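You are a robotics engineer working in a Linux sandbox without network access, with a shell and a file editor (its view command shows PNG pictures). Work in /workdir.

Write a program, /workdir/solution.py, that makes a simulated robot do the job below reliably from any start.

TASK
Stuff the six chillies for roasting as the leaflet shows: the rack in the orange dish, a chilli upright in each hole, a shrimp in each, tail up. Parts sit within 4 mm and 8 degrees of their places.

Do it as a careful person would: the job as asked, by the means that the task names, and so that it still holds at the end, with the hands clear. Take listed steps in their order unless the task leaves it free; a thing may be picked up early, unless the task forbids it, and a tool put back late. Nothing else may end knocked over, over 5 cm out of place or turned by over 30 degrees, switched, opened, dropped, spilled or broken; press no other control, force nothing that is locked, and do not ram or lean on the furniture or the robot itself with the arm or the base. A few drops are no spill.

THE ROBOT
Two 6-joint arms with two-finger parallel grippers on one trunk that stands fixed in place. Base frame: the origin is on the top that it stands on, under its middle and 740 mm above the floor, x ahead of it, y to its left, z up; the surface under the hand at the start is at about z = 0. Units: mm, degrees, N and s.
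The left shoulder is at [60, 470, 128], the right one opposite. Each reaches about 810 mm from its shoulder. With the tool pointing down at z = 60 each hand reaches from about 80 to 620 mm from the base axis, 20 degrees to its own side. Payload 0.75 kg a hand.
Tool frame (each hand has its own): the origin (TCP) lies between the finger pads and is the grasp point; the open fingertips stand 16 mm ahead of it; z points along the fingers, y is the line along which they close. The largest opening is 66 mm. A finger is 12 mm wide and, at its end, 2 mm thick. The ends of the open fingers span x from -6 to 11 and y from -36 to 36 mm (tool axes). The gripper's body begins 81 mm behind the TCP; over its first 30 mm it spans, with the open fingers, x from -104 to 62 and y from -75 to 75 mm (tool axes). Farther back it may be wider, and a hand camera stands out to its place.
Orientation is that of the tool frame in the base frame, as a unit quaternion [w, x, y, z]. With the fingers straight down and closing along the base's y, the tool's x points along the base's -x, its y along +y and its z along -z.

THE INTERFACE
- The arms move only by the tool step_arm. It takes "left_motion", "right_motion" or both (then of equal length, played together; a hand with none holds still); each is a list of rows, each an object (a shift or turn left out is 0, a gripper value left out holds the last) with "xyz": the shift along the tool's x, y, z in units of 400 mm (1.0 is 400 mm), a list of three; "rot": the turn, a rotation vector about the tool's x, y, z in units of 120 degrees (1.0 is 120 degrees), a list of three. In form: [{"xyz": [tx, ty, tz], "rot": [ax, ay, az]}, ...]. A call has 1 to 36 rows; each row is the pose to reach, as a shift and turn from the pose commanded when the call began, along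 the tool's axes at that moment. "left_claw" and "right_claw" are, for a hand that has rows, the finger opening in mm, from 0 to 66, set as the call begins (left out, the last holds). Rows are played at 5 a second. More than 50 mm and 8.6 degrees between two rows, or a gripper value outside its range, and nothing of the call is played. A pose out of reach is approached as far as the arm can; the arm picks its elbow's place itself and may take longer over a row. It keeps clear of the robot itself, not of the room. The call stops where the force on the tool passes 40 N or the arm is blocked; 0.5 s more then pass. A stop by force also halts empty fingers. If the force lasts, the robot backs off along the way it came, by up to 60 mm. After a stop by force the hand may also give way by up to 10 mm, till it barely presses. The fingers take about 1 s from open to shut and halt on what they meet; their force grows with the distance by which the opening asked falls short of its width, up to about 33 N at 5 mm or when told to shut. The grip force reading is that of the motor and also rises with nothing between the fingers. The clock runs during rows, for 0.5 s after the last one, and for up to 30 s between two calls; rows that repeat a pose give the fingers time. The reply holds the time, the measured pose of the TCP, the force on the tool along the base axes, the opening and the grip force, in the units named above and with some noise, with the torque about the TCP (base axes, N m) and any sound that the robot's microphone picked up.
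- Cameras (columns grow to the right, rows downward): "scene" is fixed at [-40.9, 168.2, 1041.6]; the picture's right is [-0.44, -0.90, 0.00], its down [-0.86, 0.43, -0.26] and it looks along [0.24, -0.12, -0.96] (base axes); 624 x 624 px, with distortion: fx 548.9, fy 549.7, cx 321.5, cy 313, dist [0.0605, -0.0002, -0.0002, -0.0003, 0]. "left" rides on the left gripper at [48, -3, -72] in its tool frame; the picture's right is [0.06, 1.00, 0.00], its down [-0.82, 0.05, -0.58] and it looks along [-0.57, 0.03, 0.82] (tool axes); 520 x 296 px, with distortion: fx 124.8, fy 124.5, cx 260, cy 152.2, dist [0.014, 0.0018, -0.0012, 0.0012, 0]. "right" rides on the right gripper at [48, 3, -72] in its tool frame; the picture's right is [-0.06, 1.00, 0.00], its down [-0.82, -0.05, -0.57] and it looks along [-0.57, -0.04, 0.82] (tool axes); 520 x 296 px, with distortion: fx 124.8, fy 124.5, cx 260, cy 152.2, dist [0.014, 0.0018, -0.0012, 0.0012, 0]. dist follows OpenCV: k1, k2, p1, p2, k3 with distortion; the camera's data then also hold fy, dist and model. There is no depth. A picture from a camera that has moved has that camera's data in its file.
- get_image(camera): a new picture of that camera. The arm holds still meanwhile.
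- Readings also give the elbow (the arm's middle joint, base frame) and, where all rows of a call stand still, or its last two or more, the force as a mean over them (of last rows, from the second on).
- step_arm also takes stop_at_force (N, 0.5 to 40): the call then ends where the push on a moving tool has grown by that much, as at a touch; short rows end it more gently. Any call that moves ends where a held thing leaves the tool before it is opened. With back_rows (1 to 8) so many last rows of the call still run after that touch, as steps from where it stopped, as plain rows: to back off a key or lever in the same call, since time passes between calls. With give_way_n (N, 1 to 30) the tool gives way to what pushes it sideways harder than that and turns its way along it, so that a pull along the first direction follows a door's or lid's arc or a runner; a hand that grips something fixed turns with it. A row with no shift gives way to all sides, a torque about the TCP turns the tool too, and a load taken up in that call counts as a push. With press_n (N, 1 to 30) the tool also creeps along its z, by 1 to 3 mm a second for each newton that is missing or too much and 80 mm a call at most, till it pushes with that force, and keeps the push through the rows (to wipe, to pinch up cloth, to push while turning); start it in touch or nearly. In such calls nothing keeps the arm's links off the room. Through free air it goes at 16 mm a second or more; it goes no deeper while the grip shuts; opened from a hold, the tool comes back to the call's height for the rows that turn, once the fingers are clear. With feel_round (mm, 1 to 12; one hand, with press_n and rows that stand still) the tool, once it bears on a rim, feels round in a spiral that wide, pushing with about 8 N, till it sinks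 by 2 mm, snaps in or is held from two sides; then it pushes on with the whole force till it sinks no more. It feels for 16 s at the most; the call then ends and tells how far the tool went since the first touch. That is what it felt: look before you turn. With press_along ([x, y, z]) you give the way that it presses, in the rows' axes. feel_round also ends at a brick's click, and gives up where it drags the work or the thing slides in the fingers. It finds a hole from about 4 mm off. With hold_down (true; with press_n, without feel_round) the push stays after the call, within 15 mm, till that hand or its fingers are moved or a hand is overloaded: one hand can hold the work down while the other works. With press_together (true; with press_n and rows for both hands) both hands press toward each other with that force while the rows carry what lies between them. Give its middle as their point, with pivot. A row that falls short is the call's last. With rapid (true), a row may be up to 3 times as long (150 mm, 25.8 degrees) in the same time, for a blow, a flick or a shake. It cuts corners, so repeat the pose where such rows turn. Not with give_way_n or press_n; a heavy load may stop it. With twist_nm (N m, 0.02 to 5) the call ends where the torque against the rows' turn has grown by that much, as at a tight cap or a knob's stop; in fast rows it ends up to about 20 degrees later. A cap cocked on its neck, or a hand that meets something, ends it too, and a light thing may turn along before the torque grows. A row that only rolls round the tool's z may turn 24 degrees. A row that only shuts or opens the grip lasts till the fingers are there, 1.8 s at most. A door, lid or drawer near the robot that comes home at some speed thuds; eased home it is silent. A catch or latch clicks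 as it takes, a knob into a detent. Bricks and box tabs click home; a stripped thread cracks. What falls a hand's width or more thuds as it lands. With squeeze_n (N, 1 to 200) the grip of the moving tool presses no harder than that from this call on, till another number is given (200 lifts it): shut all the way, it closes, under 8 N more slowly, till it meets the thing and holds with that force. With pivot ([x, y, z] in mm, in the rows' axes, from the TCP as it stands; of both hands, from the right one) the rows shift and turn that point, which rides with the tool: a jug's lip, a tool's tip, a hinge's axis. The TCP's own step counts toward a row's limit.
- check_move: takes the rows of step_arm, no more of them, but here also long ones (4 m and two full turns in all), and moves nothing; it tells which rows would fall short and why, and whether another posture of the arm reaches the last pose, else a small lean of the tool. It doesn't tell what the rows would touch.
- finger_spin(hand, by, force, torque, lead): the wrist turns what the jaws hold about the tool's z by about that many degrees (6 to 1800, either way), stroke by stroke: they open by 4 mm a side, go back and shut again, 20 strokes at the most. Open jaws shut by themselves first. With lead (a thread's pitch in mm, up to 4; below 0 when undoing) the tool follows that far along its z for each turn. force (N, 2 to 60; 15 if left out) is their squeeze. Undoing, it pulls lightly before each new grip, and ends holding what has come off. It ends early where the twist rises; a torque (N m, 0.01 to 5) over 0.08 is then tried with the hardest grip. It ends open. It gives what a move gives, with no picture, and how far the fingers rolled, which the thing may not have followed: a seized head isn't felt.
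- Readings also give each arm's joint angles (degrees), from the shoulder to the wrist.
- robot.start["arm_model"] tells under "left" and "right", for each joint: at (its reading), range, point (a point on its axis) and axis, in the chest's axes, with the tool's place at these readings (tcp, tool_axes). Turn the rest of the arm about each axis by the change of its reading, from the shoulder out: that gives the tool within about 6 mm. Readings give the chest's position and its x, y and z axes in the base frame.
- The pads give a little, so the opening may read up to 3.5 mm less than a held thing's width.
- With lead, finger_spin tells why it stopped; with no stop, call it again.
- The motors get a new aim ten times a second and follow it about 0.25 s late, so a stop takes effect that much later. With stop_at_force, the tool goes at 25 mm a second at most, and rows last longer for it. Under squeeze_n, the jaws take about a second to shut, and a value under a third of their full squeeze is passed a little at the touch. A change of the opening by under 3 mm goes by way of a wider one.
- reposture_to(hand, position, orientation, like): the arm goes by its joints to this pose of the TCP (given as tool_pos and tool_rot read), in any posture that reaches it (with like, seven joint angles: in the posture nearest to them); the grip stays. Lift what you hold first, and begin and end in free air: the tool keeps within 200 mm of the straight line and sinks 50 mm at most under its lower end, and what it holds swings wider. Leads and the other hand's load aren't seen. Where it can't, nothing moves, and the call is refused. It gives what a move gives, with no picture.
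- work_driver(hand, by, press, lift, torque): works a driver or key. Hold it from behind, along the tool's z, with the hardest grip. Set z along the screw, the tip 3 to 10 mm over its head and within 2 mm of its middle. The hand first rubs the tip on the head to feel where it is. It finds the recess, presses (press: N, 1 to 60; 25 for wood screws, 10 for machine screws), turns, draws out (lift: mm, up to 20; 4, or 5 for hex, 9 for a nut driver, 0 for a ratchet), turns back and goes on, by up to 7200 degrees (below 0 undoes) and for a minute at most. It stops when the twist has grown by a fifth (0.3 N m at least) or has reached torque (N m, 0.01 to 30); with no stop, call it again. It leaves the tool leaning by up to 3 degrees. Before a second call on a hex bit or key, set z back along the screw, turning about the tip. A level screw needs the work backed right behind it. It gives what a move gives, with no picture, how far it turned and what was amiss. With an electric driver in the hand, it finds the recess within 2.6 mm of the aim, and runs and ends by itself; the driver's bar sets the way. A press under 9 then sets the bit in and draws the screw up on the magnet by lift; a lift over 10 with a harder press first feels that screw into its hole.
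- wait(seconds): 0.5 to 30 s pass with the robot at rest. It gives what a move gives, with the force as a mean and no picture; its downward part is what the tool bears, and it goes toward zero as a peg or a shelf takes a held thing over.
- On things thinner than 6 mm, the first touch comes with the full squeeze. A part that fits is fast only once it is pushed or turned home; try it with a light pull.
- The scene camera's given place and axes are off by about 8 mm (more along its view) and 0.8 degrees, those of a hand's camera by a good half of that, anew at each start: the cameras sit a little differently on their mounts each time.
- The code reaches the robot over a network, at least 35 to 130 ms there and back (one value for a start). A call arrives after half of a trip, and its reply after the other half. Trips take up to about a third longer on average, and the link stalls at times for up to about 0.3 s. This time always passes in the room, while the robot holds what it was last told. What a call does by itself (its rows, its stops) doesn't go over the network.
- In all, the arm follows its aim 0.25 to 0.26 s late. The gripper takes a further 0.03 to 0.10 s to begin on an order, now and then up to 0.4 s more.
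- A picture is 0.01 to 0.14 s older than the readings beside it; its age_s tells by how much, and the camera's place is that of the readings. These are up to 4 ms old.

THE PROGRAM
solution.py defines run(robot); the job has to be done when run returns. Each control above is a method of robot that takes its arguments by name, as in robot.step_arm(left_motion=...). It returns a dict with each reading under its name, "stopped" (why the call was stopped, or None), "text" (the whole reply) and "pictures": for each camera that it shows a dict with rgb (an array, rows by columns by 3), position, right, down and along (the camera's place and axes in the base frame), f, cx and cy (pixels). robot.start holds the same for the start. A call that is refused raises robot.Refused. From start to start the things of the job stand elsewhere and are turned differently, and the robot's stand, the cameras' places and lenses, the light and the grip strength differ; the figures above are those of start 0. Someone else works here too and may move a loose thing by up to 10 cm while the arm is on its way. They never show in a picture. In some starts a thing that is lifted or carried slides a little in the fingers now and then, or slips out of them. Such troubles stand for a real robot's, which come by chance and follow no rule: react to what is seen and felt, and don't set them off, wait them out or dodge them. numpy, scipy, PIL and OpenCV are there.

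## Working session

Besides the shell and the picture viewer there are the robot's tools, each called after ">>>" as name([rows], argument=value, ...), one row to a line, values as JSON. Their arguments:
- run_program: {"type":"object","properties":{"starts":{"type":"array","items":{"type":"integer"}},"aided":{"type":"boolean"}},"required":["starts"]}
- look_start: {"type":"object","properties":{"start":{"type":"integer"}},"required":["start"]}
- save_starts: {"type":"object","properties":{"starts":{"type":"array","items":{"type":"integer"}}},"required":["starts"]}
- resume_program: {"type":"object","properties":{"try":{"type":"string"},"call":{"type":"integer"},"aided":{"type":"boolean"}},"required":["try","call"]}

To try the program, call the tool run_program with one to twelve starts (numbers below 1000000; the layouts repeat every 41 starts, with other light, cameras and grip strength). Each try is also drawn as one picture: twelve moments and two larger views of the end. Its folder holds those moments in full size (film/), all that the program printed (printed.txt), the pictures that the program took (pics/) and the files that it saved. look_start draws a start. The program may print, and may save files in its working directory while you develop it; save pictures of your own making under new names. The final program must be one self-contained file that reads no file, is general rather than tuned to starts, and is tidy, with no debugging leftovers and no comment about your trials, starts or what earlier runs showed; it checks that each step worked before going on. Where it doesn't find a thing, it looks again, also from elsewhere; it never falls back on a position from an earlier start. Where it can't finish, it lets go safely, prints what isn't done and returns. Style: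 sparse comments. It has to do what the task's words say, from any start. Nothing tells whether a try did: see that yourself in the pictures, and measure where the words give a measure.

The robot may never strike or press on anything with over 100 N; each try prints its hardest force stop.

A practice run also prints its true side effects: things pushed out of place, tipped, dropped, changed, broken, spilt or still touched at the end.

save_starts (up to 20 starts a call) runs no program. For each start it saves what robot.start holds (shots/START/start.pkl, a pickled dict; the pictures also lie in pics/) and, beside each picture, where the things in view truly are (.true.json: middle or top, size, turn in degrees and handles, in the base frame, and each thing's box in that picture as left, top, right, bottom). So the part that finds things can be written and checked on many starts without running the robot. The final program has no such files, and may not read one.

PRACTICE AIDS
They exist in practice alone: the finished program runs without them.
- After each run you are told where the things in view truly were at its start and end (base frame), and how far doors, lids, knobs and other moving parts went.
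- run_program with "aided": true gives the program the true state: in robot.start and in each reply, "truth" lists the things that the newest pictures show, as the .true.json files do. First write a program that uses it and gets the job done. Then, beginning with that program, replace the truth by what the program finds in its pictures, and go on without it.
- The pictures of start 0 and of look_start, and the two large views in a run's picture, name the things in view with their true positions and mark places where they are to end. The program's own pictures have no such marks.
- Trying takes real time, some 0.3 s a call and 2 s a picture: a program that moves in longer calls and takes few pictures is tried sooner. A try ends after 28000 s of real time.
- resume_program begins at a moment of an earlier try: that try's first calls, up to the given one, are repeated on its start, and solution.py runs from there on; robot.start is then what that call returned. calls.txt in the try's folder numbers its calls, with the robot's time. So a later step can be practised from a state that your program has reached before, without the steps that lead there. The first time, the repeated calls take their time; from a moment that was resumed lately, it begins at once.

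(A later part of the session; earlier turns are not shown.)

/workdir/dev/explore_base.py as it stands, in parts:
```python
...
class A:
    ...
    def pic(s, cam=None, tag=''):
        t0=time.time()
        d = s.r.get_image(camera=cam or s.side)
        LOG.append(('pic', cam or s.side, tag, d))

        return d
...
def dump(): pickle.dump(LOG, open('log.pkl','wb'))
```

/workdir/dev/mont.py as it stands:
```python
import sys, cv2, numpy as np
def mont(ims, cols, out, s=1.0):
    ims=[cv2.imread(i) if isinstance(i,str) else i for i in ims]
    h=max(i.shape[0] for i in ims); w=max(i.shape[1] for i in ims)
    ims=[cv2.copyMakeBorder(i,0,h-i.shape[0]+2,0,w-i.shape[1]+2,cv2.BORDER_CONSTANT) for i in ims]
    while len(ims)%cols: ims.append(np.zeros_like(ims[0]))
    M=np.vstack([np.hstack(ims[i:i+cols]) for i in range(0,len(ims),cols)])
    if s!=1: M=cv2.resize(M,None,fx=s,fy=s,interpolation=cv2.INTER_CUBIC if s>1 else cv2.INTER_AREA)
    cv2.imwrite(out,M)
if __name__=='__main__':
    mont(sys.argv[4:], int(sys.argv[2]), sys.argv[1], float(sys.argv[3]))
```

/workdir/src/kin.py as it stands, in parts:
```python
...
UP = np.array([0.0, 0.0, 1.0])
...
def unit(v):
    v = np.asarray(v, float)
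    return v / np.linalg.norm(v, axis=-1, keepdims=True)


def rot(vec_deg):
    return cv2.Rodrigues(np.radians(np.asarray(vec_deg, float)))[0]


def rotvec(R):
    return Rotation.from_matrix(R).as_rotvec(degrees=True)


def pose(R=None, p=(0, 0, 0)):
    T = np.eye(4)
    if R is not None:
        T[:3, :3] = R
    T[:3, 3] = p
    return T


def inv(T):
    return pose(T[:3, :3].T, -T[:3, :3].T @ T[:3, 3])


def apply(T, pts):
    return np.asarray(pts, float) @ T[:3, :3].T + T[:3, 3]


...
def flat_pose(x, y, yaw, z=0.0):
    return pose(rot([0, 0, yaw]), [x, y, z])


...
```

>>> run_program(starts=[0,3,9,38], aided=true)

```text
start 0: the program ran to its end; ended at 156 s after 116 calls; force stops 0; side effects: none; picture: runs/005_start0/film.png
truly, at the start (base frame, mm): roasting dish middle [235.0, 115.0, 13.0], turned -82.0 degrees; chilli rack middle [433.0, 66.0, 35.0], turned -85.0 degrees; hollow chilli middle [201.0, 463.0, 21.0], turned -141.0 degrees; whole shrimp middle [200.0, -135.0, 16.0], turned 175.0 degrees; hollow chilli middle [213.0, 348.0, 21.0], turned -155.0 degrees; whole shrimp middle [174.0, -248.0, 16.0], turned 161.0 degrees; hollow chilli middle [275.0, 471.0, 21.0], turned -158.0 degrees; whole shrimp middle [272.0, -152.0, 16.0], turned 158.0 degrees; hollow chilli middle [287.0, 356.0, 21.0], turned -144.0 degrees; whole shrimp middle [246.0, -265.0, 16.0], turned 172.0 degrees; hollow chilli middle [348.0, 479.0, 21.0], turned -142.0 degrees; whole shrimp middle [344.0, -169.0, 16.0], turned 174.0 degrees; hollow chilli middle [361.0, 364.0, 21.0], turned -153.0 degrees; whole shrimp middle [318.0, -282.0, 16.0], turned 163.0 degrees; shrimp board middle [259.0, -208.0, 4.0], turned -103.0 degrees; chilli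 board middle [281.0, 414.0, 4.0], turned -84.0 degrees
truly, at the end (base frame, mm): roasting dish middle [235.0, 115.0, 13.0], turned -82.0 degrees; chilli rack middle [433.0, 66.0, 35.0], turned -85.0 degrees; hollow chilli middle [201.0, 463.0, 21.0], turned -141.0 degrees; whole shrimp middle [200.0, -135.0, 16.0], turned 175.0 degrees; hollow chilli middle [213.0, 348.0, 21.0], turned -155.0 degrees; whole shrimp middle [174.0, -248.0, 16.0], turned 161.0 degrees; hollow chilli middle [275.0, 471.0, 21.0], turned -158.0 degrees; whole shrimp middle [272.0, -152.0, 16.0], turned 158.0 degrees; hollow chilli middle [287.0, 356.0, 21.0], turned -144.0 degrees; whole shrimp middle [246.0, -265.0, 16.0], turned 172.0 degrees; hollow chilli middle [348.0, 479.0, 21.0], turned -142.0 degrees; whole shrimp middle [344.0, -169.0, 16.0], turned 174.0 degrees; hollow chilli middle [361.0, 364.0, 21.0], turned -153.0 degrees; whole shrimp middle [318.0, -282.0, 16.0], turned 163.0 degrees; chilli board middle [281.0, 414.0, 4.0], turned -84.0 degrees; shrimp board middle [259.0, -208.0, 4.0], turned -103.0 degrees

start 3: the program ran to its end; ended at 141 s after 116 calls; force stops 0; side effects: none; picture: runs/005_start3/film.png
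truly, at the start (base frame, mm): roasting dish middle [273.0, 72.0, 13.0], turned -105.0 degrees; chilli rack middle [442.0, 82.0, 35.0], turned -89.0 degrees; hollow chilli middle [184.0, 462.0, 21.0], turned -152.0 degrees; whole shrimp middle [268.0, -183.0, 16.0], turned -170.0 degrees; hollow chilli middle [174.0, 347.0, 21.0], turned -166.0 degrees; whole shrimp middle [271.0, -298.0, 16.0], turned 176.0 degrees; hollow chilli middle [258.0, 455.0, 21.0], turned -169.0 degrees; whole shrimp middle [342.0, -181.0, 16.0], turned 173.0 degrees; hollow chilli middle [247.0, 340.0, 21.0], turned -155.0 degrees; whole shrimp middle [345.0, -297.0, 16.0], turned -173.0 degrees; hollow chilli middle [332.0, 449.0, 21.0], turned -153.0 degrees; whole shrimp middle [416.0, -179.0, 16.0], turned -171.0 degrees; hollow chilli middle [321.0, 333.0, 21.0], turned -164.0 degrees; whole shrimp middle [419.0, -295.0, 16.0], turned 178.0 degrees; chilli board middle [253.0, 398.0, 4.0], turned -95.0 degrees; shrimp board middle [343.0, -239.0, 4.0], turned -88.0 degrees
truly, at the end (base frame, mm): roasting dish middle [273.0, 72.0, 13.0], turned -105.0 degrees; chilli rack middle [442.0, 82.0, 35.0], turned -89.0 degrees; hollow chilli middle [184.0, 462.0, 21.0], turned -152.0 degrees; whole shrimp middle [268.0, -183.0, 16.0], turned -170.0 degrees; hollow chilli middle [174.0, 347.0, 21.0], turned -166.0 degrees; whole shrimp middle [271.0, -298.0, 16.0], turned 176.0 degrees; hollow chilli middle [258.0, 455.0, 21.0], turned -169.0 degrees; whole shrimp middle [342.0, -181.0, 16.0], turned 173.0 degrees; hollow chilli middle [247.0, 340.0, 21.0], turned -155.0 degrees; whole shrimp middle [345.0, -297.0, 16.0], turned -173.0 degrees; hollow chilli middle [332.0, 449.0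, 21.0], turned -153.0 degrees; whole shrimp middle [416.0, -179.0, 16.0], turned -171.0 degrees; hollow chilli middle [321.0, 333.0, 21.0], turned -164.0 degrees; whole shrimp middle [419.0, -295.0, 16.0], turned 178.0 degrees; chilli board middle [253.0, 398.0, 4.0], turned -95.0 degrees; shrimp board middle [343.0, -239.0, 4.0], turned -88.0 degrees

start 9: the program ran to its end; ended at 136 s after 116 calls; force stops 0; side effects: none; picture: runs/005_start9/film.png
truly, at the start (base frame, mm): roasting dish middle [211.0, -23.0, 13.0], turned -95.0 degrees; chilli rack middle [394.0, -25.0, 35.0], turned 91.0 degrees; hollow chilli middle [210.0, 354.0, 21.0], turned -159.0 degrees; whole shrimp middle [243.0, -268.0, 16.0], turned 179.0 degrees; hollow chilli middle [187.0, 240.0, 21.0], turned -173.0 degrees; whole shrimp middle [225.0, -383.0, 16.0], turned 165.0 degrees; hollow chilli middle [283.0, 339.0, 21.0], turned -176.0 degrees; whole shrimp middle [316.0, -280.0, 16.0], turned 162.0 degrees; hollow chilli middle [260.0, 226.0, 21.0], turned -162.0 degrees; whole shrimp middle [298.0, -394.0, 16.0], turned 176.0 degrees; hollow chilli middle [355.0, 325.0, 21.0], turned -160.0 degrees; whole shrimp middle [389.0, -292.0, 16.0], turned 178.0 degrees; hollow chilli middle [332.0, 211.0, 21.0], turned -171.0 degrees; whole shrimp middle [371.0, -406.0, 16.0], turned 167.0 degrees; chilli board middle [271.0, 283.0, 4.0], turned -101.0 degrees; shrimp board middle [307.0, -337.0, 4.0], turned -99.0 degrees
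truly, at the end (base frame, mm): roasting dish middle [211.0, -23.0, 13.0], turned -95.0 degrees; chilli rack middle [394.0, -25.0, 35.0], turned 91.0 degrees; hollow chilli middle [210.0, 354.0, 21.0], turned -159.0 degrees; whole shrimp middle [243.0, -268.0, 16.0], turned 179.0 degrees; hollow chilli middle [187.0, 240.0, 21.0], turned -173.0 degrees; whole shrimp middle [225.0, -383.0, 16.0], turned 165.0 degrees; hollow chilli middle [283.0, 339.0, 21.0], turned -176.0 degrees; whole shrimp middle [316.0, -280.0, 16.0], turned 162.0 degrees; hollow chilli middle [260.0, 226.0, 21.0], turned -162.0 degrees; whole shrimp middle [298.0, -394.0, 16.0], turned 176.0 degrees; hollow chilli middle [355.0, 325.0, 21.0], turned -160.0 degrees; whole shrimp middle [389.0, -292.0, 16.0], turned 178.0 degrees; hollow chilli middle [332.0, 211.0, 21.0], turned -171.0 degrees; whole shrimp middle [371.0, -406.0, 16.0], turned 167.0 degrees; shrimp board middle [307.0, -337.0, 4.0], turned -99.0 degrees; chilli board middle [271.0, 283.0, 4.0], turned -101.0 degrees

start 38: the program ran to its end; ended at 197 s after 158 calls; force stops 0; side effects: none; picture: runs/005_start38/film.png
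truly, at the start (base frame, mm): roasting dish middle [202.0, 121.0, 13.0], turned -118.0 degrees; chilli rack middle [393.0, 110.0, 35.0], turned -91.0 degrees; hollow chilli middle [233.0, 482.0, 21.0], turned -149.0 degrees; whole shrimp middle [134.0, -180.0, 16.0], turned -154.0 degrees; hollow chilli middle [231.0, 366.0, 21.0], turned -163.0 degrees; whole shrimp middle [170.0, -291.0, 16.0], turned -168.0 degrees; hollow chilli middle [307.0, 481.0, 21.0], turned -166.0 degrees; whole shrimp middle [205.0, -158.0, 16.0], turned -171.0 degrees; hollow chilli middle [305.0, 365.0, 21.0], turned -152.0 degrees; whole shrimp middle [240.0, -268.0, 16.0], turned -157.0 degrees; hollow chilli middle [381.0, 479.0, 21.0], turned -150.0 degrees; whole shrimp middle [275.0, -135.0, 16.0], turned -155.0 degrees; hollow chilli middle [379.0, 363.0, 21.0], turned -161.0 degrees; whole shrimp middle [311.0, -245.0, 16.0], turned -166.0 degrees; chilli board middle [306.0, 423.0, 4.0], turned -91.0 degrees; shrimp board middle [223.0, -213.0, 4.0], turned -72.0 degrees
truly, at the end (base frame, mm): roasting dish middle [202.0, 121.0, 13.0], turned -118.0 degrees; chilli rack middle [393.0, 110.0, 35.0], turned -91.0 degrees; hollow chilli middle [233.0, 482.0, 21.0], turned -149.0 degrees; whole shrimp middle [134.0, -180.0, 16.0], turned -154.0 degrees; hollow chilli middle [231.0, 366.0, 21.0], turned -163.0 degrees; whole shrimp middle [170.0, -291.0, 16.0], turned -168.0 degrees; hollow chilli middle [307.0, 481.0, 21.0], turned -166.0 degrees; whole shrimp middle [205.0, -158.0, 16.0], turned -171.0 degrees; hollow chilli middle [305.0, 365.0, 21.0], turned -152.0 degrees; whole shrimp middle [240.0, -268.0, 16.0], turned -157.0 degrees; hollow chilli middle [381.0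, 479.0, 21.0], turned -150.0 degrees; whole shrimp middle [275.0, -135.0, 16.0], turned -155.0 degrees; hollow chilli middle [379.0, 363.0, 21.0], turned -161.0 degrees; whole shrimp middle [311.0, -245.0, 16.0], turned -166.0 degrees; chilli board middle [306.0, 423.0, 4.0], turned -91.0 degrees; shrimp board middle [223.0, -213.0, 4.0], turned -72.0 degrees
```

```bash
cd /workdir; cat > dev/lib.py <<'EOF'
import pickle, sys, glob, json, os
sys.path.insert(0,'/workdir/dev')
from mont import mont
exec(open('/workdir/src/kin.py').read())
np.set_printoptions(precision=2, suppress=True, linewidth=200)
def readT(d, s): return pose(Rotation.from_quat(d[s+'_tool_rot'],scalar_first=True).as_matrix(),d[s+'_tool_pos'])
def camT(p):
    R=np.array([p['right'],p['down'],p['along']]).T
    return pose(Rotation.from_matrix(R).as_matrix(),p['position'])
def shots(run):
    LOG=pickle.load(open(f'/workdir/runs/{run}/log.pkl','rb')); out=[]; last=None; truth=None
    for e in LOG:
        if e[0]=='start': truth=e[3]['truth']; last=e[3]
        if e[0]=='step': last=e[3]
        if e[0]=='pic' and e[1]!='scene':
            s=e[1]; out.append(dict(side=s,tag=e[2],pic=e[3]['pictures'][s],T=readT(last,s),q=np.delete(last[s+'_joint angles'],2),opening=last[s+'_opening'],truth=truth,now=e[3].get('truth'),d=last))
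    return out
def bgr(a): return np.ascontiguousarray(a[...,::-1])
def zoom(rgb,x0,x1,y0,y1,s): return cv2.resize(bgr(rgb[y0:y1,x0:x1]),None,fx=s,fy=s,interpolation=cv2.INTER_CUBIC)
EOF
python3 -c "
exec(open('dev/lib.py').read())
S=shots('005_start3')
ims=[]
for s in S:
    if s['tag'] in('claw66','claw22'):
        g=(255*(s['pic']['rgb']/255)**0.55).astype(np.uint8)
        ims.append(zoom(g,130,390,100,296,3))
mont(ims,2,'v/a.png')
for s in S[::4]:
    M=inv(s['T'])@camT(s['pic']); print(s['side'],M[:3,3],rotvec(M[:3,:3]),s['opening'])
"

```

```text
left [ 47.32  -3.13 -71.41] [-28.12 -26.42  83.58] 66.0
left [ 46.88  -2.87 -71.07] [-28.07 -26.33  83.65] 66.1
left [ 47.66  -3.39 -71.  ] [-28.18 -26.54  83.51] 66.1
left [ 47.68  -3.2  -71.23] [-28.22 -26.51  83.65] 66.1
left [ 47.5   -3.27 -70.93] [-28.18 -26.46  83.62] 66.1
left [ 47.34  -2.49 -71.13] [-27.91 -26.39  83.59] 66.1
left [ 47.15  -3.26 -70.94] [-28.11 -26.39  83.61] 66.1
right [ 47.21   2.88 -71.92] [-26.95 -28.43  90.26] 22.0
right [ 47.87   3.09 -71.32] [-26.85 -28.57  90.22] 66.1
right [ 47.55   3.42 -71.72] [-26.83 -28.34  90.25] 66.1
```

View /workdir/v/a.png

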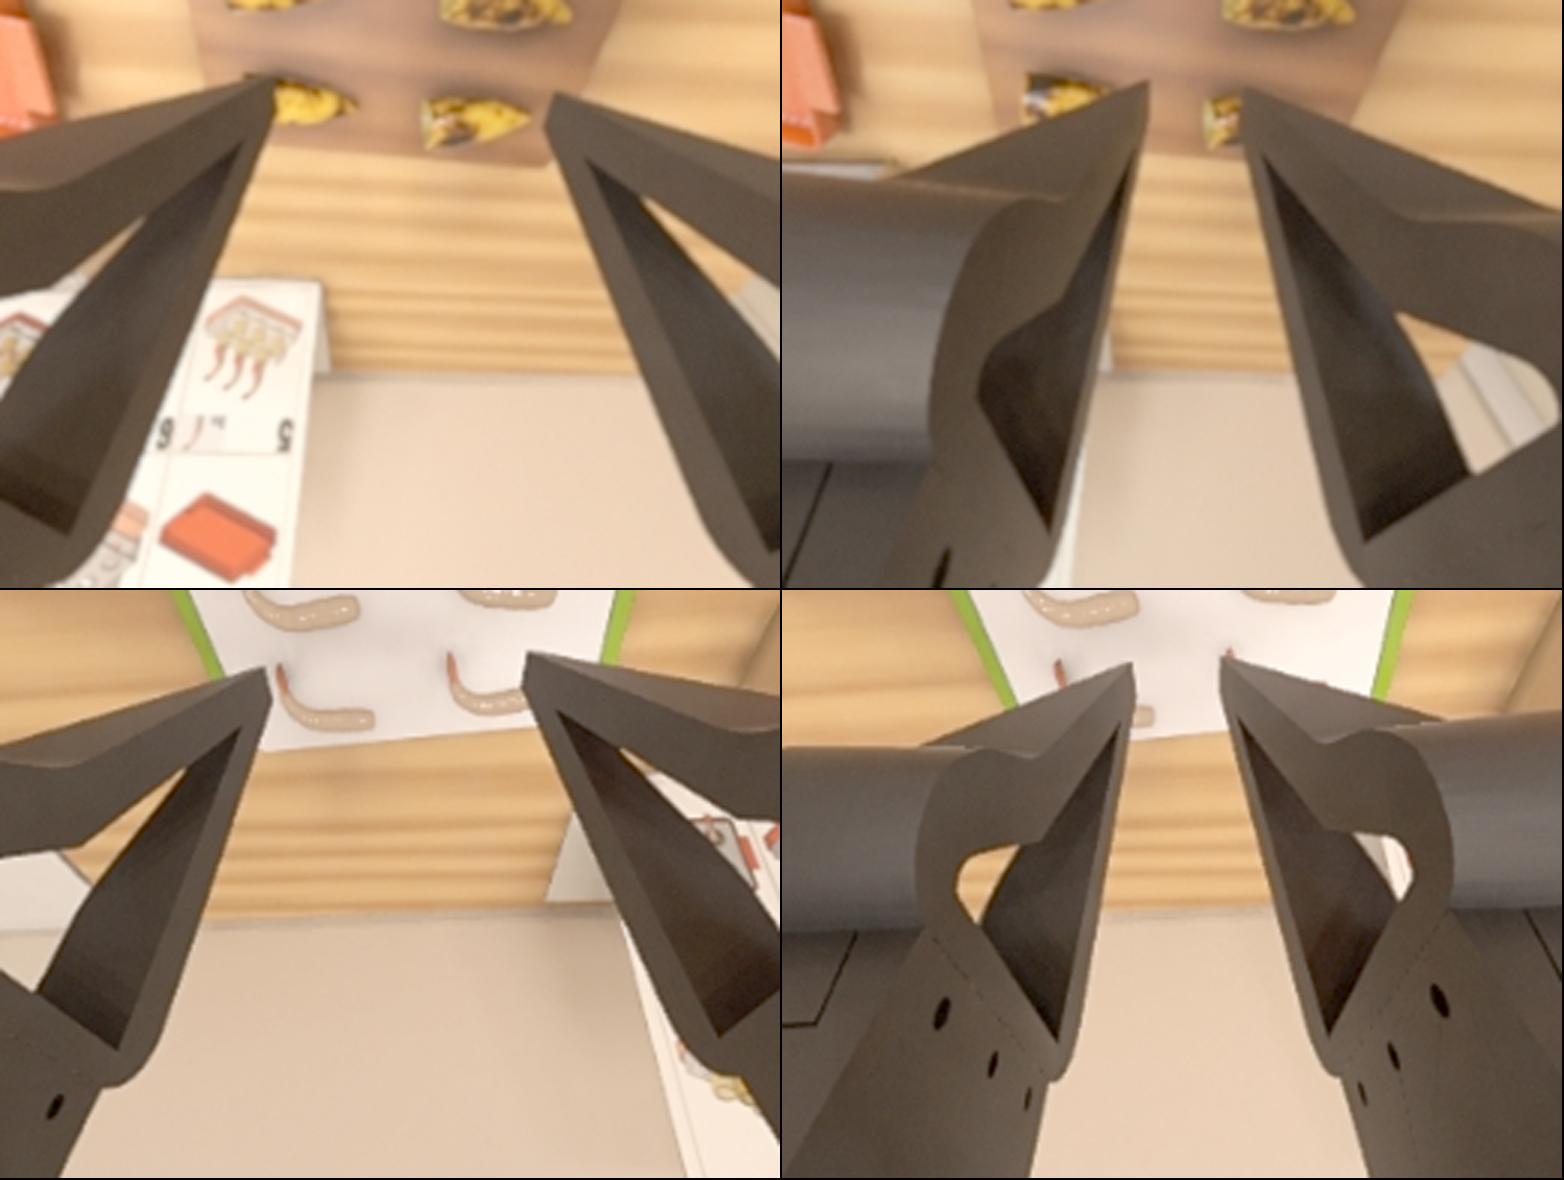

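```bash
cd /workdir; cat > src/vision.py <<'EOF'


# ----------------------------------------------------------------- pictures

class Shot:
    """One picture. Points are given in the camera's frame."""

    def __init__(self, pic):
        self.rgb = np.asarray(pic["rgb"], np.float32)
        self.soft = cv2.GaussianBlur(self.rgb, (0, 0), 0.6)
        self.focal = np.array([pic["f"], pic.get("fy", pic["f"])], float)
        self.centre = np.array([pic["cx"], pic["cy"]], float)
        self.dist = np.asarray(pic.get("dist", np.zeros(5)), float)
        axes = np.array([pic["right"], pic["down"], pic["along"]], float).T
        self.given = pose(Rotation.from_matrix(axes).as_matrix(), pic["position"])
        self.size = np.array(self.rgb.shape[1::-1])

    def project(self, pts):
        z = np.maximum(pts[..., 2], 0.3 * np.hypot(pts[..., 0], pts[..., 1]) + 1e-6)
        x, y = pts[..., 0] / z, pts[..., 1] / z
        k1, k2, p1, p2, k3 = self.dist
        r2 = x * x + y * y
        k = 1 + r2 * (k1 + r2 * (k2 + r2 * k3))
        u = x * k + 2 * p1 * x * y + p2 * (r2 + 2 * x * x)
        v = y * k + p1 * (r2 + 2 * y * y) + 2 * p2 * x * y
        return np.stack([u, v], -1) * self.focal + self.centre

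    def rays(self, px):
        xy = (np.asarray(px, float).reshape(-1, 1, 2) - self.centre) / self.focal
        xy = cv2.undistortPoints(xy, np.eye(3), self.dist)[:, 0]
        return unit(np.c_[xy, np.ones(len(xy))])

    def inside(self, px, margin=2):
        return np.all((px >= margin) & (px <= self.size - 1 - margin), axis=-1)


def sample(image, px):
    flat = np.asarray(px, np.float32).reshape(-1, 2)
    n = len(flat)
    grid = np.zeros((n // 512 + 1, 512, 2), np.float32)
    grid.reshape(-1, 2)[:n] = flat
    out = cv2.remap(image, grid, None, cv2.INTER_LINEAR, borderMode=cv2.BORDER_REPLICATE)
    return out.reshape((-1,) + image.shape[2:])[:n].reshape(np.shape(px)[:-1] + image.shape[2:])


def find_edges(image, px, normal, reach, signed=False):
    """Offset along each normal of the clearest edge nearby, and its contrast."""
    s = np.arange(-reach - 1.5, reach + 1.51, 0.5)
    side = normal[:, ::-1] * [1, -1]
    line = px[:, None] + s[None, :, None] * normal[:, None]
    profile = sum(sample(image, line + k * side[:, None]) for k in (-1, 0, 1)) / 3
    step = profile[:, 4:] - profile[:, :-4]
    if signed:
        g = np.maximum(step, 0)
    else:
        g = np.linalg.norm(step, axis=2) / (60 + profile.mean(axis=(1, 2)))[:, None]
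    s = s[3:-3]
    before, here, after = g[:, :-2], g[:, 1:-1], g[:, 2:]
    score = np.sqrt(here) * ((here >= before) & (here > after)) * np.exp(-0.5 * (s / reach) ** 2)
    rows, k = np.arange(len(px)), score.argmax(axis=1)
    a, b, c = before[rows, k], here[rows, k], after[rows, k]
    offset = s[k] + 0.25 * np.clip((c - a) / np.maximum(2 * b - a - c, 1e-6), -1, 1)
    return offset, b * (score[rows, k] > 0)


def segment(a, b, spacing=4.0):
    a, b = np.asarray(a, float), np.asarray(b, float)
    n = max(2, int(np.linalg.norm(b - a) / spacing))
    pts = a + (b - a) * ((np.arange(n) + 0.5) / n)[:, None]
    return np.stack([pts, np.tile(unit(b - a), (n, 1))], 1)


def arc(centre, radius, start=0.0, end=360.0, n=20):
    a = np.radians(start + (end - start) * (np.arange(n) + 0.5) / n)
    c, s = np.cos(a), np.sin(a)
    return np.stack([np.asarray(centre, float) + radius * np.c_[c, s, 0 * a], np.c_[-s, c, 0 * a]], 1)


def rectangle(half_x, half_y, z, corner, spacing=6.0):
    x, y = half_x - corner, half_y - corner
    return np.vstack([segment([half_x, -y, z], [half_x, y, z], spacing),
                      segment([x, half_y, z], [-x, half_y, z], spacing),
                      segment([-half_x, y, z], [-half_x, -y, z], spacing),
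                      segment([-x, -half_y, z], [x, -half_y, z], spacing)])
EOF
cat >> dev/lib.py <<'EOF'
exec(open('/workdir/src/vision.py').read())
def rectify(sh,C,Tobj,z,hx,hy,res):
    xs=np.arange(-hx,hx,res); ys=np.arange(hy,-hy,-res)
    P=np.stack([*np.meshgrid(xs,ys),np.full((len(ys),len(xs)),z)],-1)
    px=sh.project(apply(inv(C)@Tobj,P)).astype(np.float32)
    return bgr(np.clip(cv2.remap(sh.rgb,px,None,cv2.INTER_CUBIC),0,255).astype(np.uint8))
def grid(im,hx,hy,res,step=20):
    for x in range(-int(hx)//step*step+step,int(hx),step):
        cv2.line(im,(int((x+hx)/res),0),(int((x+hx)/res),8),(0,0,0),1); cv2.putText(im,str(x),(int((x+hx)/res)-10,20),0,0.35,(0,0,0))
    for y in range(-int(hy)//step*step+step,int(hy),step):
        cv2.line(im,(0,int((hy-y)/res)),(8,int((hy-y)/res)),(0,0,0),1); cv2.putText(im,str(y),(10,int((hy-y)/res)+4),0,0.35,(0,0,0))
    return im
def tpose(t): return flat_pose(t['centre'][0],t['centre'][1],t['yaw'])
def named(tr,n): return [t for t in tr if t['name']==n]
EOF
python3 -c "
exec(open('dev/lib.py').read())
ims=[]
d=pickle.load(open('shots/0/start.pkl','rb')); tr=json.load(open('shots/0/pics/000_scene.true.json'))['things']
sh=Shot(d['pictures']['scene'])
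ims.append(grid(rectify(sh,sh.given,tpose(named(tr,'roasting dish')[0]),26,150,100,0.4),150,100,0.4))
d=pickle.load(open('shots/38/start.pkl','rb')); tr=json.load(open('shots/38/pics/000_scene.true.json'))['things']
sh=Shot(d['pictures']['scene'])
ims.append(grid(rectify(sh,sh.given,tpose(named(tr,'roasting dish')[0]),26,150,100,0.4),150,100,0.4))
ims.append(grid(rectify(sh,sh.given,tpose(named(tr,'chilli rack')[0]),45,150,100,0.4),150,100,0.4))
ims.append(grid(rectify(sh,sh.given,tpose(named(tr,'shrimp board')[0]),8,225,150,0.6),225,150,0.6))
mont(ims,2,'v/a.png')
"

```

```text
(no output)
```

View /workdir/v/a.png

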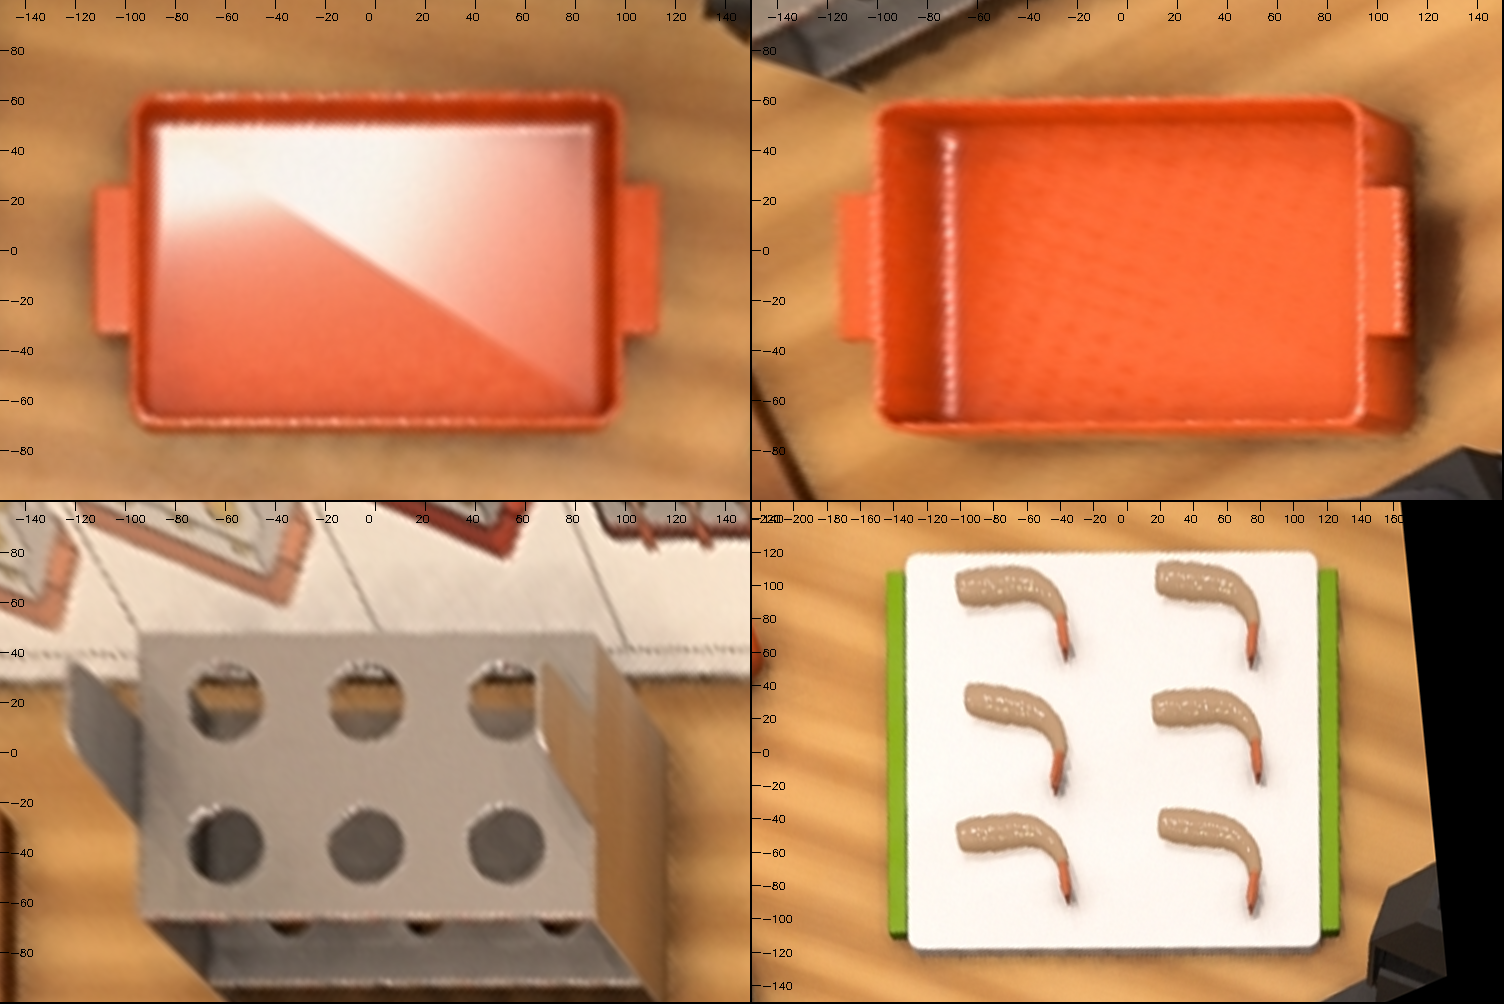

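```bash
cd /workdir; cat > dev/ba.py <<'EOF'
exec(open('/workdir/dev/lib.py').read())
def models(g):
    rx,ry,rz,px,py,hr,dx,dy,dz,bx,by,cx,cy=g
    rack=np.vstack([segment([-rx+2,s*ry,rz],[rx-2,s*ry,rz],6)[:29] if False else np.stack([np.c_[np.linspace(-88,88,30),np.full(30,s*ry),np.full(30,rz)],np.tile([1,0,0],(30,1))],1) for s in(-1,1)]
        +[np.stack([np.c_[np.full(6,s*rx),t*np.linspace(28,54,6),np.full(6,rz)],np.tile([0,1,0],(6,1))],1) for s in(-1,1) for t in(-1,1)]
        +[arc([i*px,j*py/2,rz],hr) for i in(-1,0,1) for j in(-1,1)])
    def rect(hx,hy,z,ux,uy):
        return np.vstack([np.stack([np.c_[np.full(len(uy),s*hx),uy,np.full(len(uy),z)],np.tile([0,s,0],(len(uy),1))],1) for s in(-1,1)]+[np.stack([np.c_[ux,np.full(len(ux),s*hy),np.full(len(ux),z)],np.tile([-s,0,0],(len(ux),1))],1) for s in(-1,1)])
    dish=np.vstack([rect(dx,dy,dz,np.linspace(-84,84,30),np.r_[np.linspace(-54,-34,5),np.linspace(34,54,5)])])
    sb=rect(bx,by,8,np.linspace(-115,115,30),np.linspace(-105,105,30))
    cb=rect(cx,cy,8,np.linspace(-115,115,30),np.linspace(-110,110,30))
    return {'chilli rack':rack,'roasting dish':dish,'shrimp board':sb,'chilli board':cb}
G0=np.array([93,58,43,56,56,15,98,67,26,125,120,125,120.])
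def fingermask(sh):
    v=sh.soft.max(axis=2); sat=v-sh.soft.min(axis=2)
    dark=((v<45)|((v<95)&(sat<18))).astype(np.uint8); dark[:118]=0
    n,lab=cv2.connectedComponents(cv2.morphologyEx(dark,cv2.MORPH_OPEN,np.ones((3,3))))
    keep=np.isin(lab,[l for l in np.unique(lab[-3:]) if l])
    return cv2.dilate(keep.astype(np.uint8),np.ones((9,9))).astype(np.float32)
def world(M,poses,C):
    out=[];ids=[]
    for k,(n,m) in enumerate(M.items()):
        T=poses[n]; P=apply(T,m[:,0]); t=m[:,1]@T[:3,:3].T
        ok=np.ones(len(P),bool)
        if n!='chilli rack':
            o=np.cross(t,UP); ok=((C[:3,3]-P)*o).sum(1)<(0 if n!='shrimp board' else 1e9)
        out.append(np.stack([P,t],1)); ids.append(np.where(ok,k,-1))
    return np.vstack(out),np.concatenate(ids)
def proj(sh,C,W):
    Ci=inv(C); p=sh.project(apply(Ci,W[:,0])); t=unit(sh.project(apply(Ci,W[:,0]+0.5*W[:,1]))-p+1e-9)
    return p,t[:,::-1]*[1,-1]
def delta(x): return pose(rot(x[:3]),x[3:6])
def visible(sh,C,W,ids,mask):
    p,n=proj(sh,C,W); Pc=apply(inv(C),W[:,0])
    return (ids>=0)&sh.inside(p,4)&(sample(mask,p)<0.5)&(Pc[:,2]>0.35*np.linalg.norm(Pc,axis=1))
def coarse(sh,C,W,ids,mask):
    gx=cv2.Sobel(cv2.GaussianBlur(sh.rgb,(0,0),1.2),-1,1,0)/8; gy=cv2.Sobel(cv2.GaussianBlur(sh.rgb,(0,0),1.2),-1,0,1)/8
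    J=np.dstack([(gx*gx).sum(2),(gx*gy).sum(2),(gy*gy).sum(2)])*(1-mask)[...,None]
    ok=visible(sh,C,W,ids,mask); W=W[ok][::2]
    rng=np.random.default_rng(0); mu=np.zeros(6); sd=np.array([3,3,3,6,6,8.])
    def score(x):
        p,n=proj(sh,C@delta(x),W); j=sample(J,p)
        e=np.sqrt(np.maximum(j[:,0]*n[:,0]**2+2*j[:,1]*n[:,0]*n[:,1]+j[:,2]*n[:,1]**2,0))
        return (np.minimum(e,14)*sh.inside(p)).sum()
    cov=np.diag(sd**2)
    for it in range(7):
        X=rng.multivariate_normal(mu,cov,300 if it else 900); s=np.array([score(x) for x in X]); E=X[np.argsort(-s)[:20]]
        mu=E.mean(0); cov=np.cov(E.T)*1.2+np.diag((sd*0.04)**2)
    return C@delta(E[0])
def refine(sh,C,W,ids,mask,reaches=(5,3,2,2)):
    for r in reaches:
        ok=visible(sh,C,W,ids,mask); w=W[ok]; p,n=proj(sh,C,w); off,c=find_edges(sh.soft,p,n,r); tgt=p+off[:,None]*n; good=c>0.06
        f=lambda x: np.r_[(((sh.project(apply(inv(C@delta(x)),w[:,0]))-tgt)*n).sum(1))[good],x*0.02]
        s=least_squares(f,np.zeros(6),loss='cauchy',f_scale=r/4); C=C@delta(s.x)
    res=s.fun[:-6]; cov=np.linalg.inv(s.jac.T@s.jac)
    return C,np.flatnonzero(ok)[good],tgt[good],n[good],res,np.sqrt(np.diag(cov))
def overlay(sh,C,W,ok,s=2,col=(255,0,0)):
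    im=cv2.resize(bgr(sh.rgb.astype(np.uint8)),None,fx=s,fy=s,interpolation=cv2.INTER_CUBIC)
    for p in proj(sh,C,W[ok])[0]: cv2.circle(im,tuple(((p+0.5)*s-0.5).round().astype(int)),1,col,-1)
    return im
if __name__=='__main__':
    run=sys.argv[1]; S=shots(run); M=models(G0); out=[]; ims=[]
    for s in S:
        if s['tag'] not in('view','claw66'): continue
        sh=Shot(s['pic']); poses={n:tpose(named(s['truth'],n)[0]) for n in M}; mask=fingermask(sh)
        W,ids=world(M,poses,sh.given)
        C=coarse(sh,sh.given,W,ids,mask); C,idx,tgt,n,res,sd=refine(sh,C,W,ids,mask)
        D=inv(sh.given)@C
        print(s['side'],s['q'],'rot',rotvec(D[:3,:3]),'t',D[:3,3],'inl',(abs(res)<0.7).sum(),len(res),'sd',sd[[0,3,5]])
        s.update(C=C,idx=idx,tgt=tgt,n=n,res=res,sd=sd); out.append(s)
        ims.append(overlay(sh,C,W,visible(sh,C,W,ids,mask),1))
    pickle.dump(out,open(f'/workdir/dev/{run}.pkl','wb')); mont(ims[::3][:15],3,f'/workdir/v/{run}.png')
EOF
time python3 dev/ba.py 005_start3
```

```text
left [ 20.7 -27.8 127.8   0.3  80.4  20.4] rot [-0.29 -2.24 -0.19] t [4.25 5.78 8.26] inl 84 137 sd [0.72 1.17 2.19]
left [ 27.9 -39.1 151.2 -17.   65.6 -66.7] rot [-0.18 -0.61  2.31] t [-2.96  1.99  4.13] inl 108 124 sd [0.15 1.05 0.39]
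left [ 59.8 -10.5 138.  -32.8  74.8 -33.8] rot [-0.64 -0.39  2.4 ] t [-4.73  3.35  4.9 ] inl 91 96 sd [0.17 0.7  0.27]
left [ 11.1 -11.6 132.4   4.7  64.5  30. ] rot [-1.1  -1.36  1.68] t [-4.43 -1.08  4.51] inl 59 60 sd [0.31 2.47 0.72]
left [ -2.  -49.  147.4  18.9  72.7  66.6] rot [ 3.11  1.3  -0.53] t [  3.06  12.23 -31.53] inl 49 74 sd [0.86 2.55 1.39]
left [ 13.7 -17.2 134.5   2.4  69.1  34. ] rot [-1.26 -2.89  1.51] t [ -1.95 -10.73 -19.55] inl 53 66 sd [0.36 1.62 0.5 ]
left [ 17.9 -26.2 143.8  -2.1  54.6  89.6] rot [-1.85 -0.59  1.11] t [ -4.23 -11.5  -18.12] inl 46 53 sd [0.78 4.93 1.56]
left [ 56.1 -24.  141.6 -18.1  67.2 151.6] rot [-0.5  -1.11  1.15] t [ 17.29 -12.06 -49.11] inl 63 85 sd [0.3  3.3  0.97]
left [ 53.7  14.7  99.  -16.   98.6 161. ] rot [-1.92 -1.49  0.56] t [ 15.75 -13.84 -38.94] inl 66 73 sd [1.   5.12 8.85]
left [50.5 33.2 58.  18.4 98.  84.6] rot [ 0.45 -2.06  1.68] t [-3.33  0.39  3.8 ] inl 226 286 sd [0.2  0.63 0.31]
left [ 53.6  32.   66.5  12.7 104.6  24.2] rot [-0.11 -1.55  1.59] t [-6.57  0.4   2.1 ] inl 212 270 sd [0.21 1.02 0.47]
left [53.9 15.1 91.9 18.5 64.2 99.2] rot [ 0.14 -1.47  1.57] t [-5.2  -2.54  0.52] inl 176 230 sd [0.19 0.63 0.29]
left [ 56.3  18.7  78.5  15.3  73.  133.4] rot [ 1.13 -1.55  1.74] t [-2.88  1.73  1.28] inl 201 263 sd [0.13 1.22 0.34]
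left [47.2 18.9 81.7 26.6 91.2 66.9] rot [-0.48 -2.1   1.52] t [-4.58 -3.13  4.8 ] inl 208 280 sd [0.2  0.55 0.3 ]
left [ 54.7  22.3  75.4   4.6  94.9 -39.6] rot [-0.14 -1.12  1.5 ] t [-4.88  6.59  5.14] inl 254 317 sd [0.09 0.67 0.52]
left [  43.7   44.1   36.2   10.5  108.7 -120.7] rot [-0.39 -0.84  1.93] t [-0.54 -1.51  7.21] inl 190 249 sd [0.2  0.41 0.33]
left [  43.6   37.7   58.9   23.3   99.2 -107.8] rot [-3.67 -2.69 -0.51] t [ 4.46  0.05 -2.02] inl 99 140 sd [0.23 0.85 0.39]
left [  40.8   27.8   74.    16.7   74.8 -111.8] rot [ 0.32 -1.07  1.95] t [-0.43  2.25  6.35] inl 194 263 sd [0.13 0.61 0.35]
left [ 75.1  36.8  58.1 -34.9  99.7 -72.7] rot [-0.69 -0.56  2.31] t [-1.28  0.65  3.13] inl 223 355 sd [0.21 0.49 0.31]
left [  52.8   14.9   86.7   -8.9   65.7 -149.1] rot [ 0.47 -1.03  2.04] t [ 0.8  -0.99  3.49] inl 173 269 sd [0.17 0.47 0.26]
left [ 34.6   1.9 116.4  38.1  44.7 -53. ] rot [-0.11 -1.08  1.74] t [-4.87  4.19  6.67] inl 230 314 sd [0.16 1.08 0.45]
left [47.9 32.4 60.8  3.4 94.6  0.8] rot [-0.04 -1.34  1.45] t [-6.1   3.78  5.56] inl 234 285 sd [0.16 0.63 0.43]
left [ 55.   44.7  37.7  -8.5 111.  -31.5] rot [-0.21 -1.61  1.42] t [-2.18  4.26  6.34] inl 246 314 sd [0.08 1.07 0.31]
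right [39.3  2.1 98.9 -0.4 79.7 39.3] rot [-1.73 -1.44  1.82] t [ 3.    4.19 -0.54] inl 136 148 sd [0.49 1.09 1.6 ]
right [ 16.    2.6 111.2  38.7  68.2  73.1] rot [-1.91 -0.53  1.79] t [-2.19  1.59  1.21] inl 100 101 sd [0.46 1.88 0.62]
right [ 65.2  26.6  78.1 -25.4 104.5 139.2] rot [-0.16  0.78  4.07] t [-5.51  3.01 -3.13] inl 83 85 sd [0.4  3.07 3.16]
right [ 22.8  -2.6 121.3  17.1  41.2 154.2] rot [0.6  0.62 1.7 ] t [-4.06  5.94 -2.28] inl 104 105 sd [0.24 0.6  0.36]
right [ 31.4   1.2 112.5  25.   64.6  82.6] rot [-1.68 -0.13  1.88] t [-2.11  1.01  0.08] inl 95 98 sd [0.36 1.21 0.3 ]
right [ 48.7  41.6  56.8 -11.  111.7 159. ] rot [0.46 0.41 3.83] t [-5.54  3.4  -2.53] inl 90 91 sd [0.48 2.22 0.44]
right [ 31.3   8.4 102.6  12.3  71.3  99.6] rot [-1.5   0.48  2.29] t [-2.62  0.73 -0.78] inl 63 63 sd [0.38 3.31 1.16]
right [ 34.7   0.2 107.9  11.3  65.  115. ] rot [-0.99  0.54  2.3 ] t [-2.81  1.58 -2.07] inl 95 96 sd [0.34 2.05 0.53]
right [ 36.7   8.3 106.2   6.5  78.7  15.8] rot [-1.84 -2.05  0.96] t [ 2.86  1.08 -0.12] inl 88 89 sd [0.24 1.49 0.25]
real	0m21.566s
user	0m21.371s
sys	0m0.250s
```

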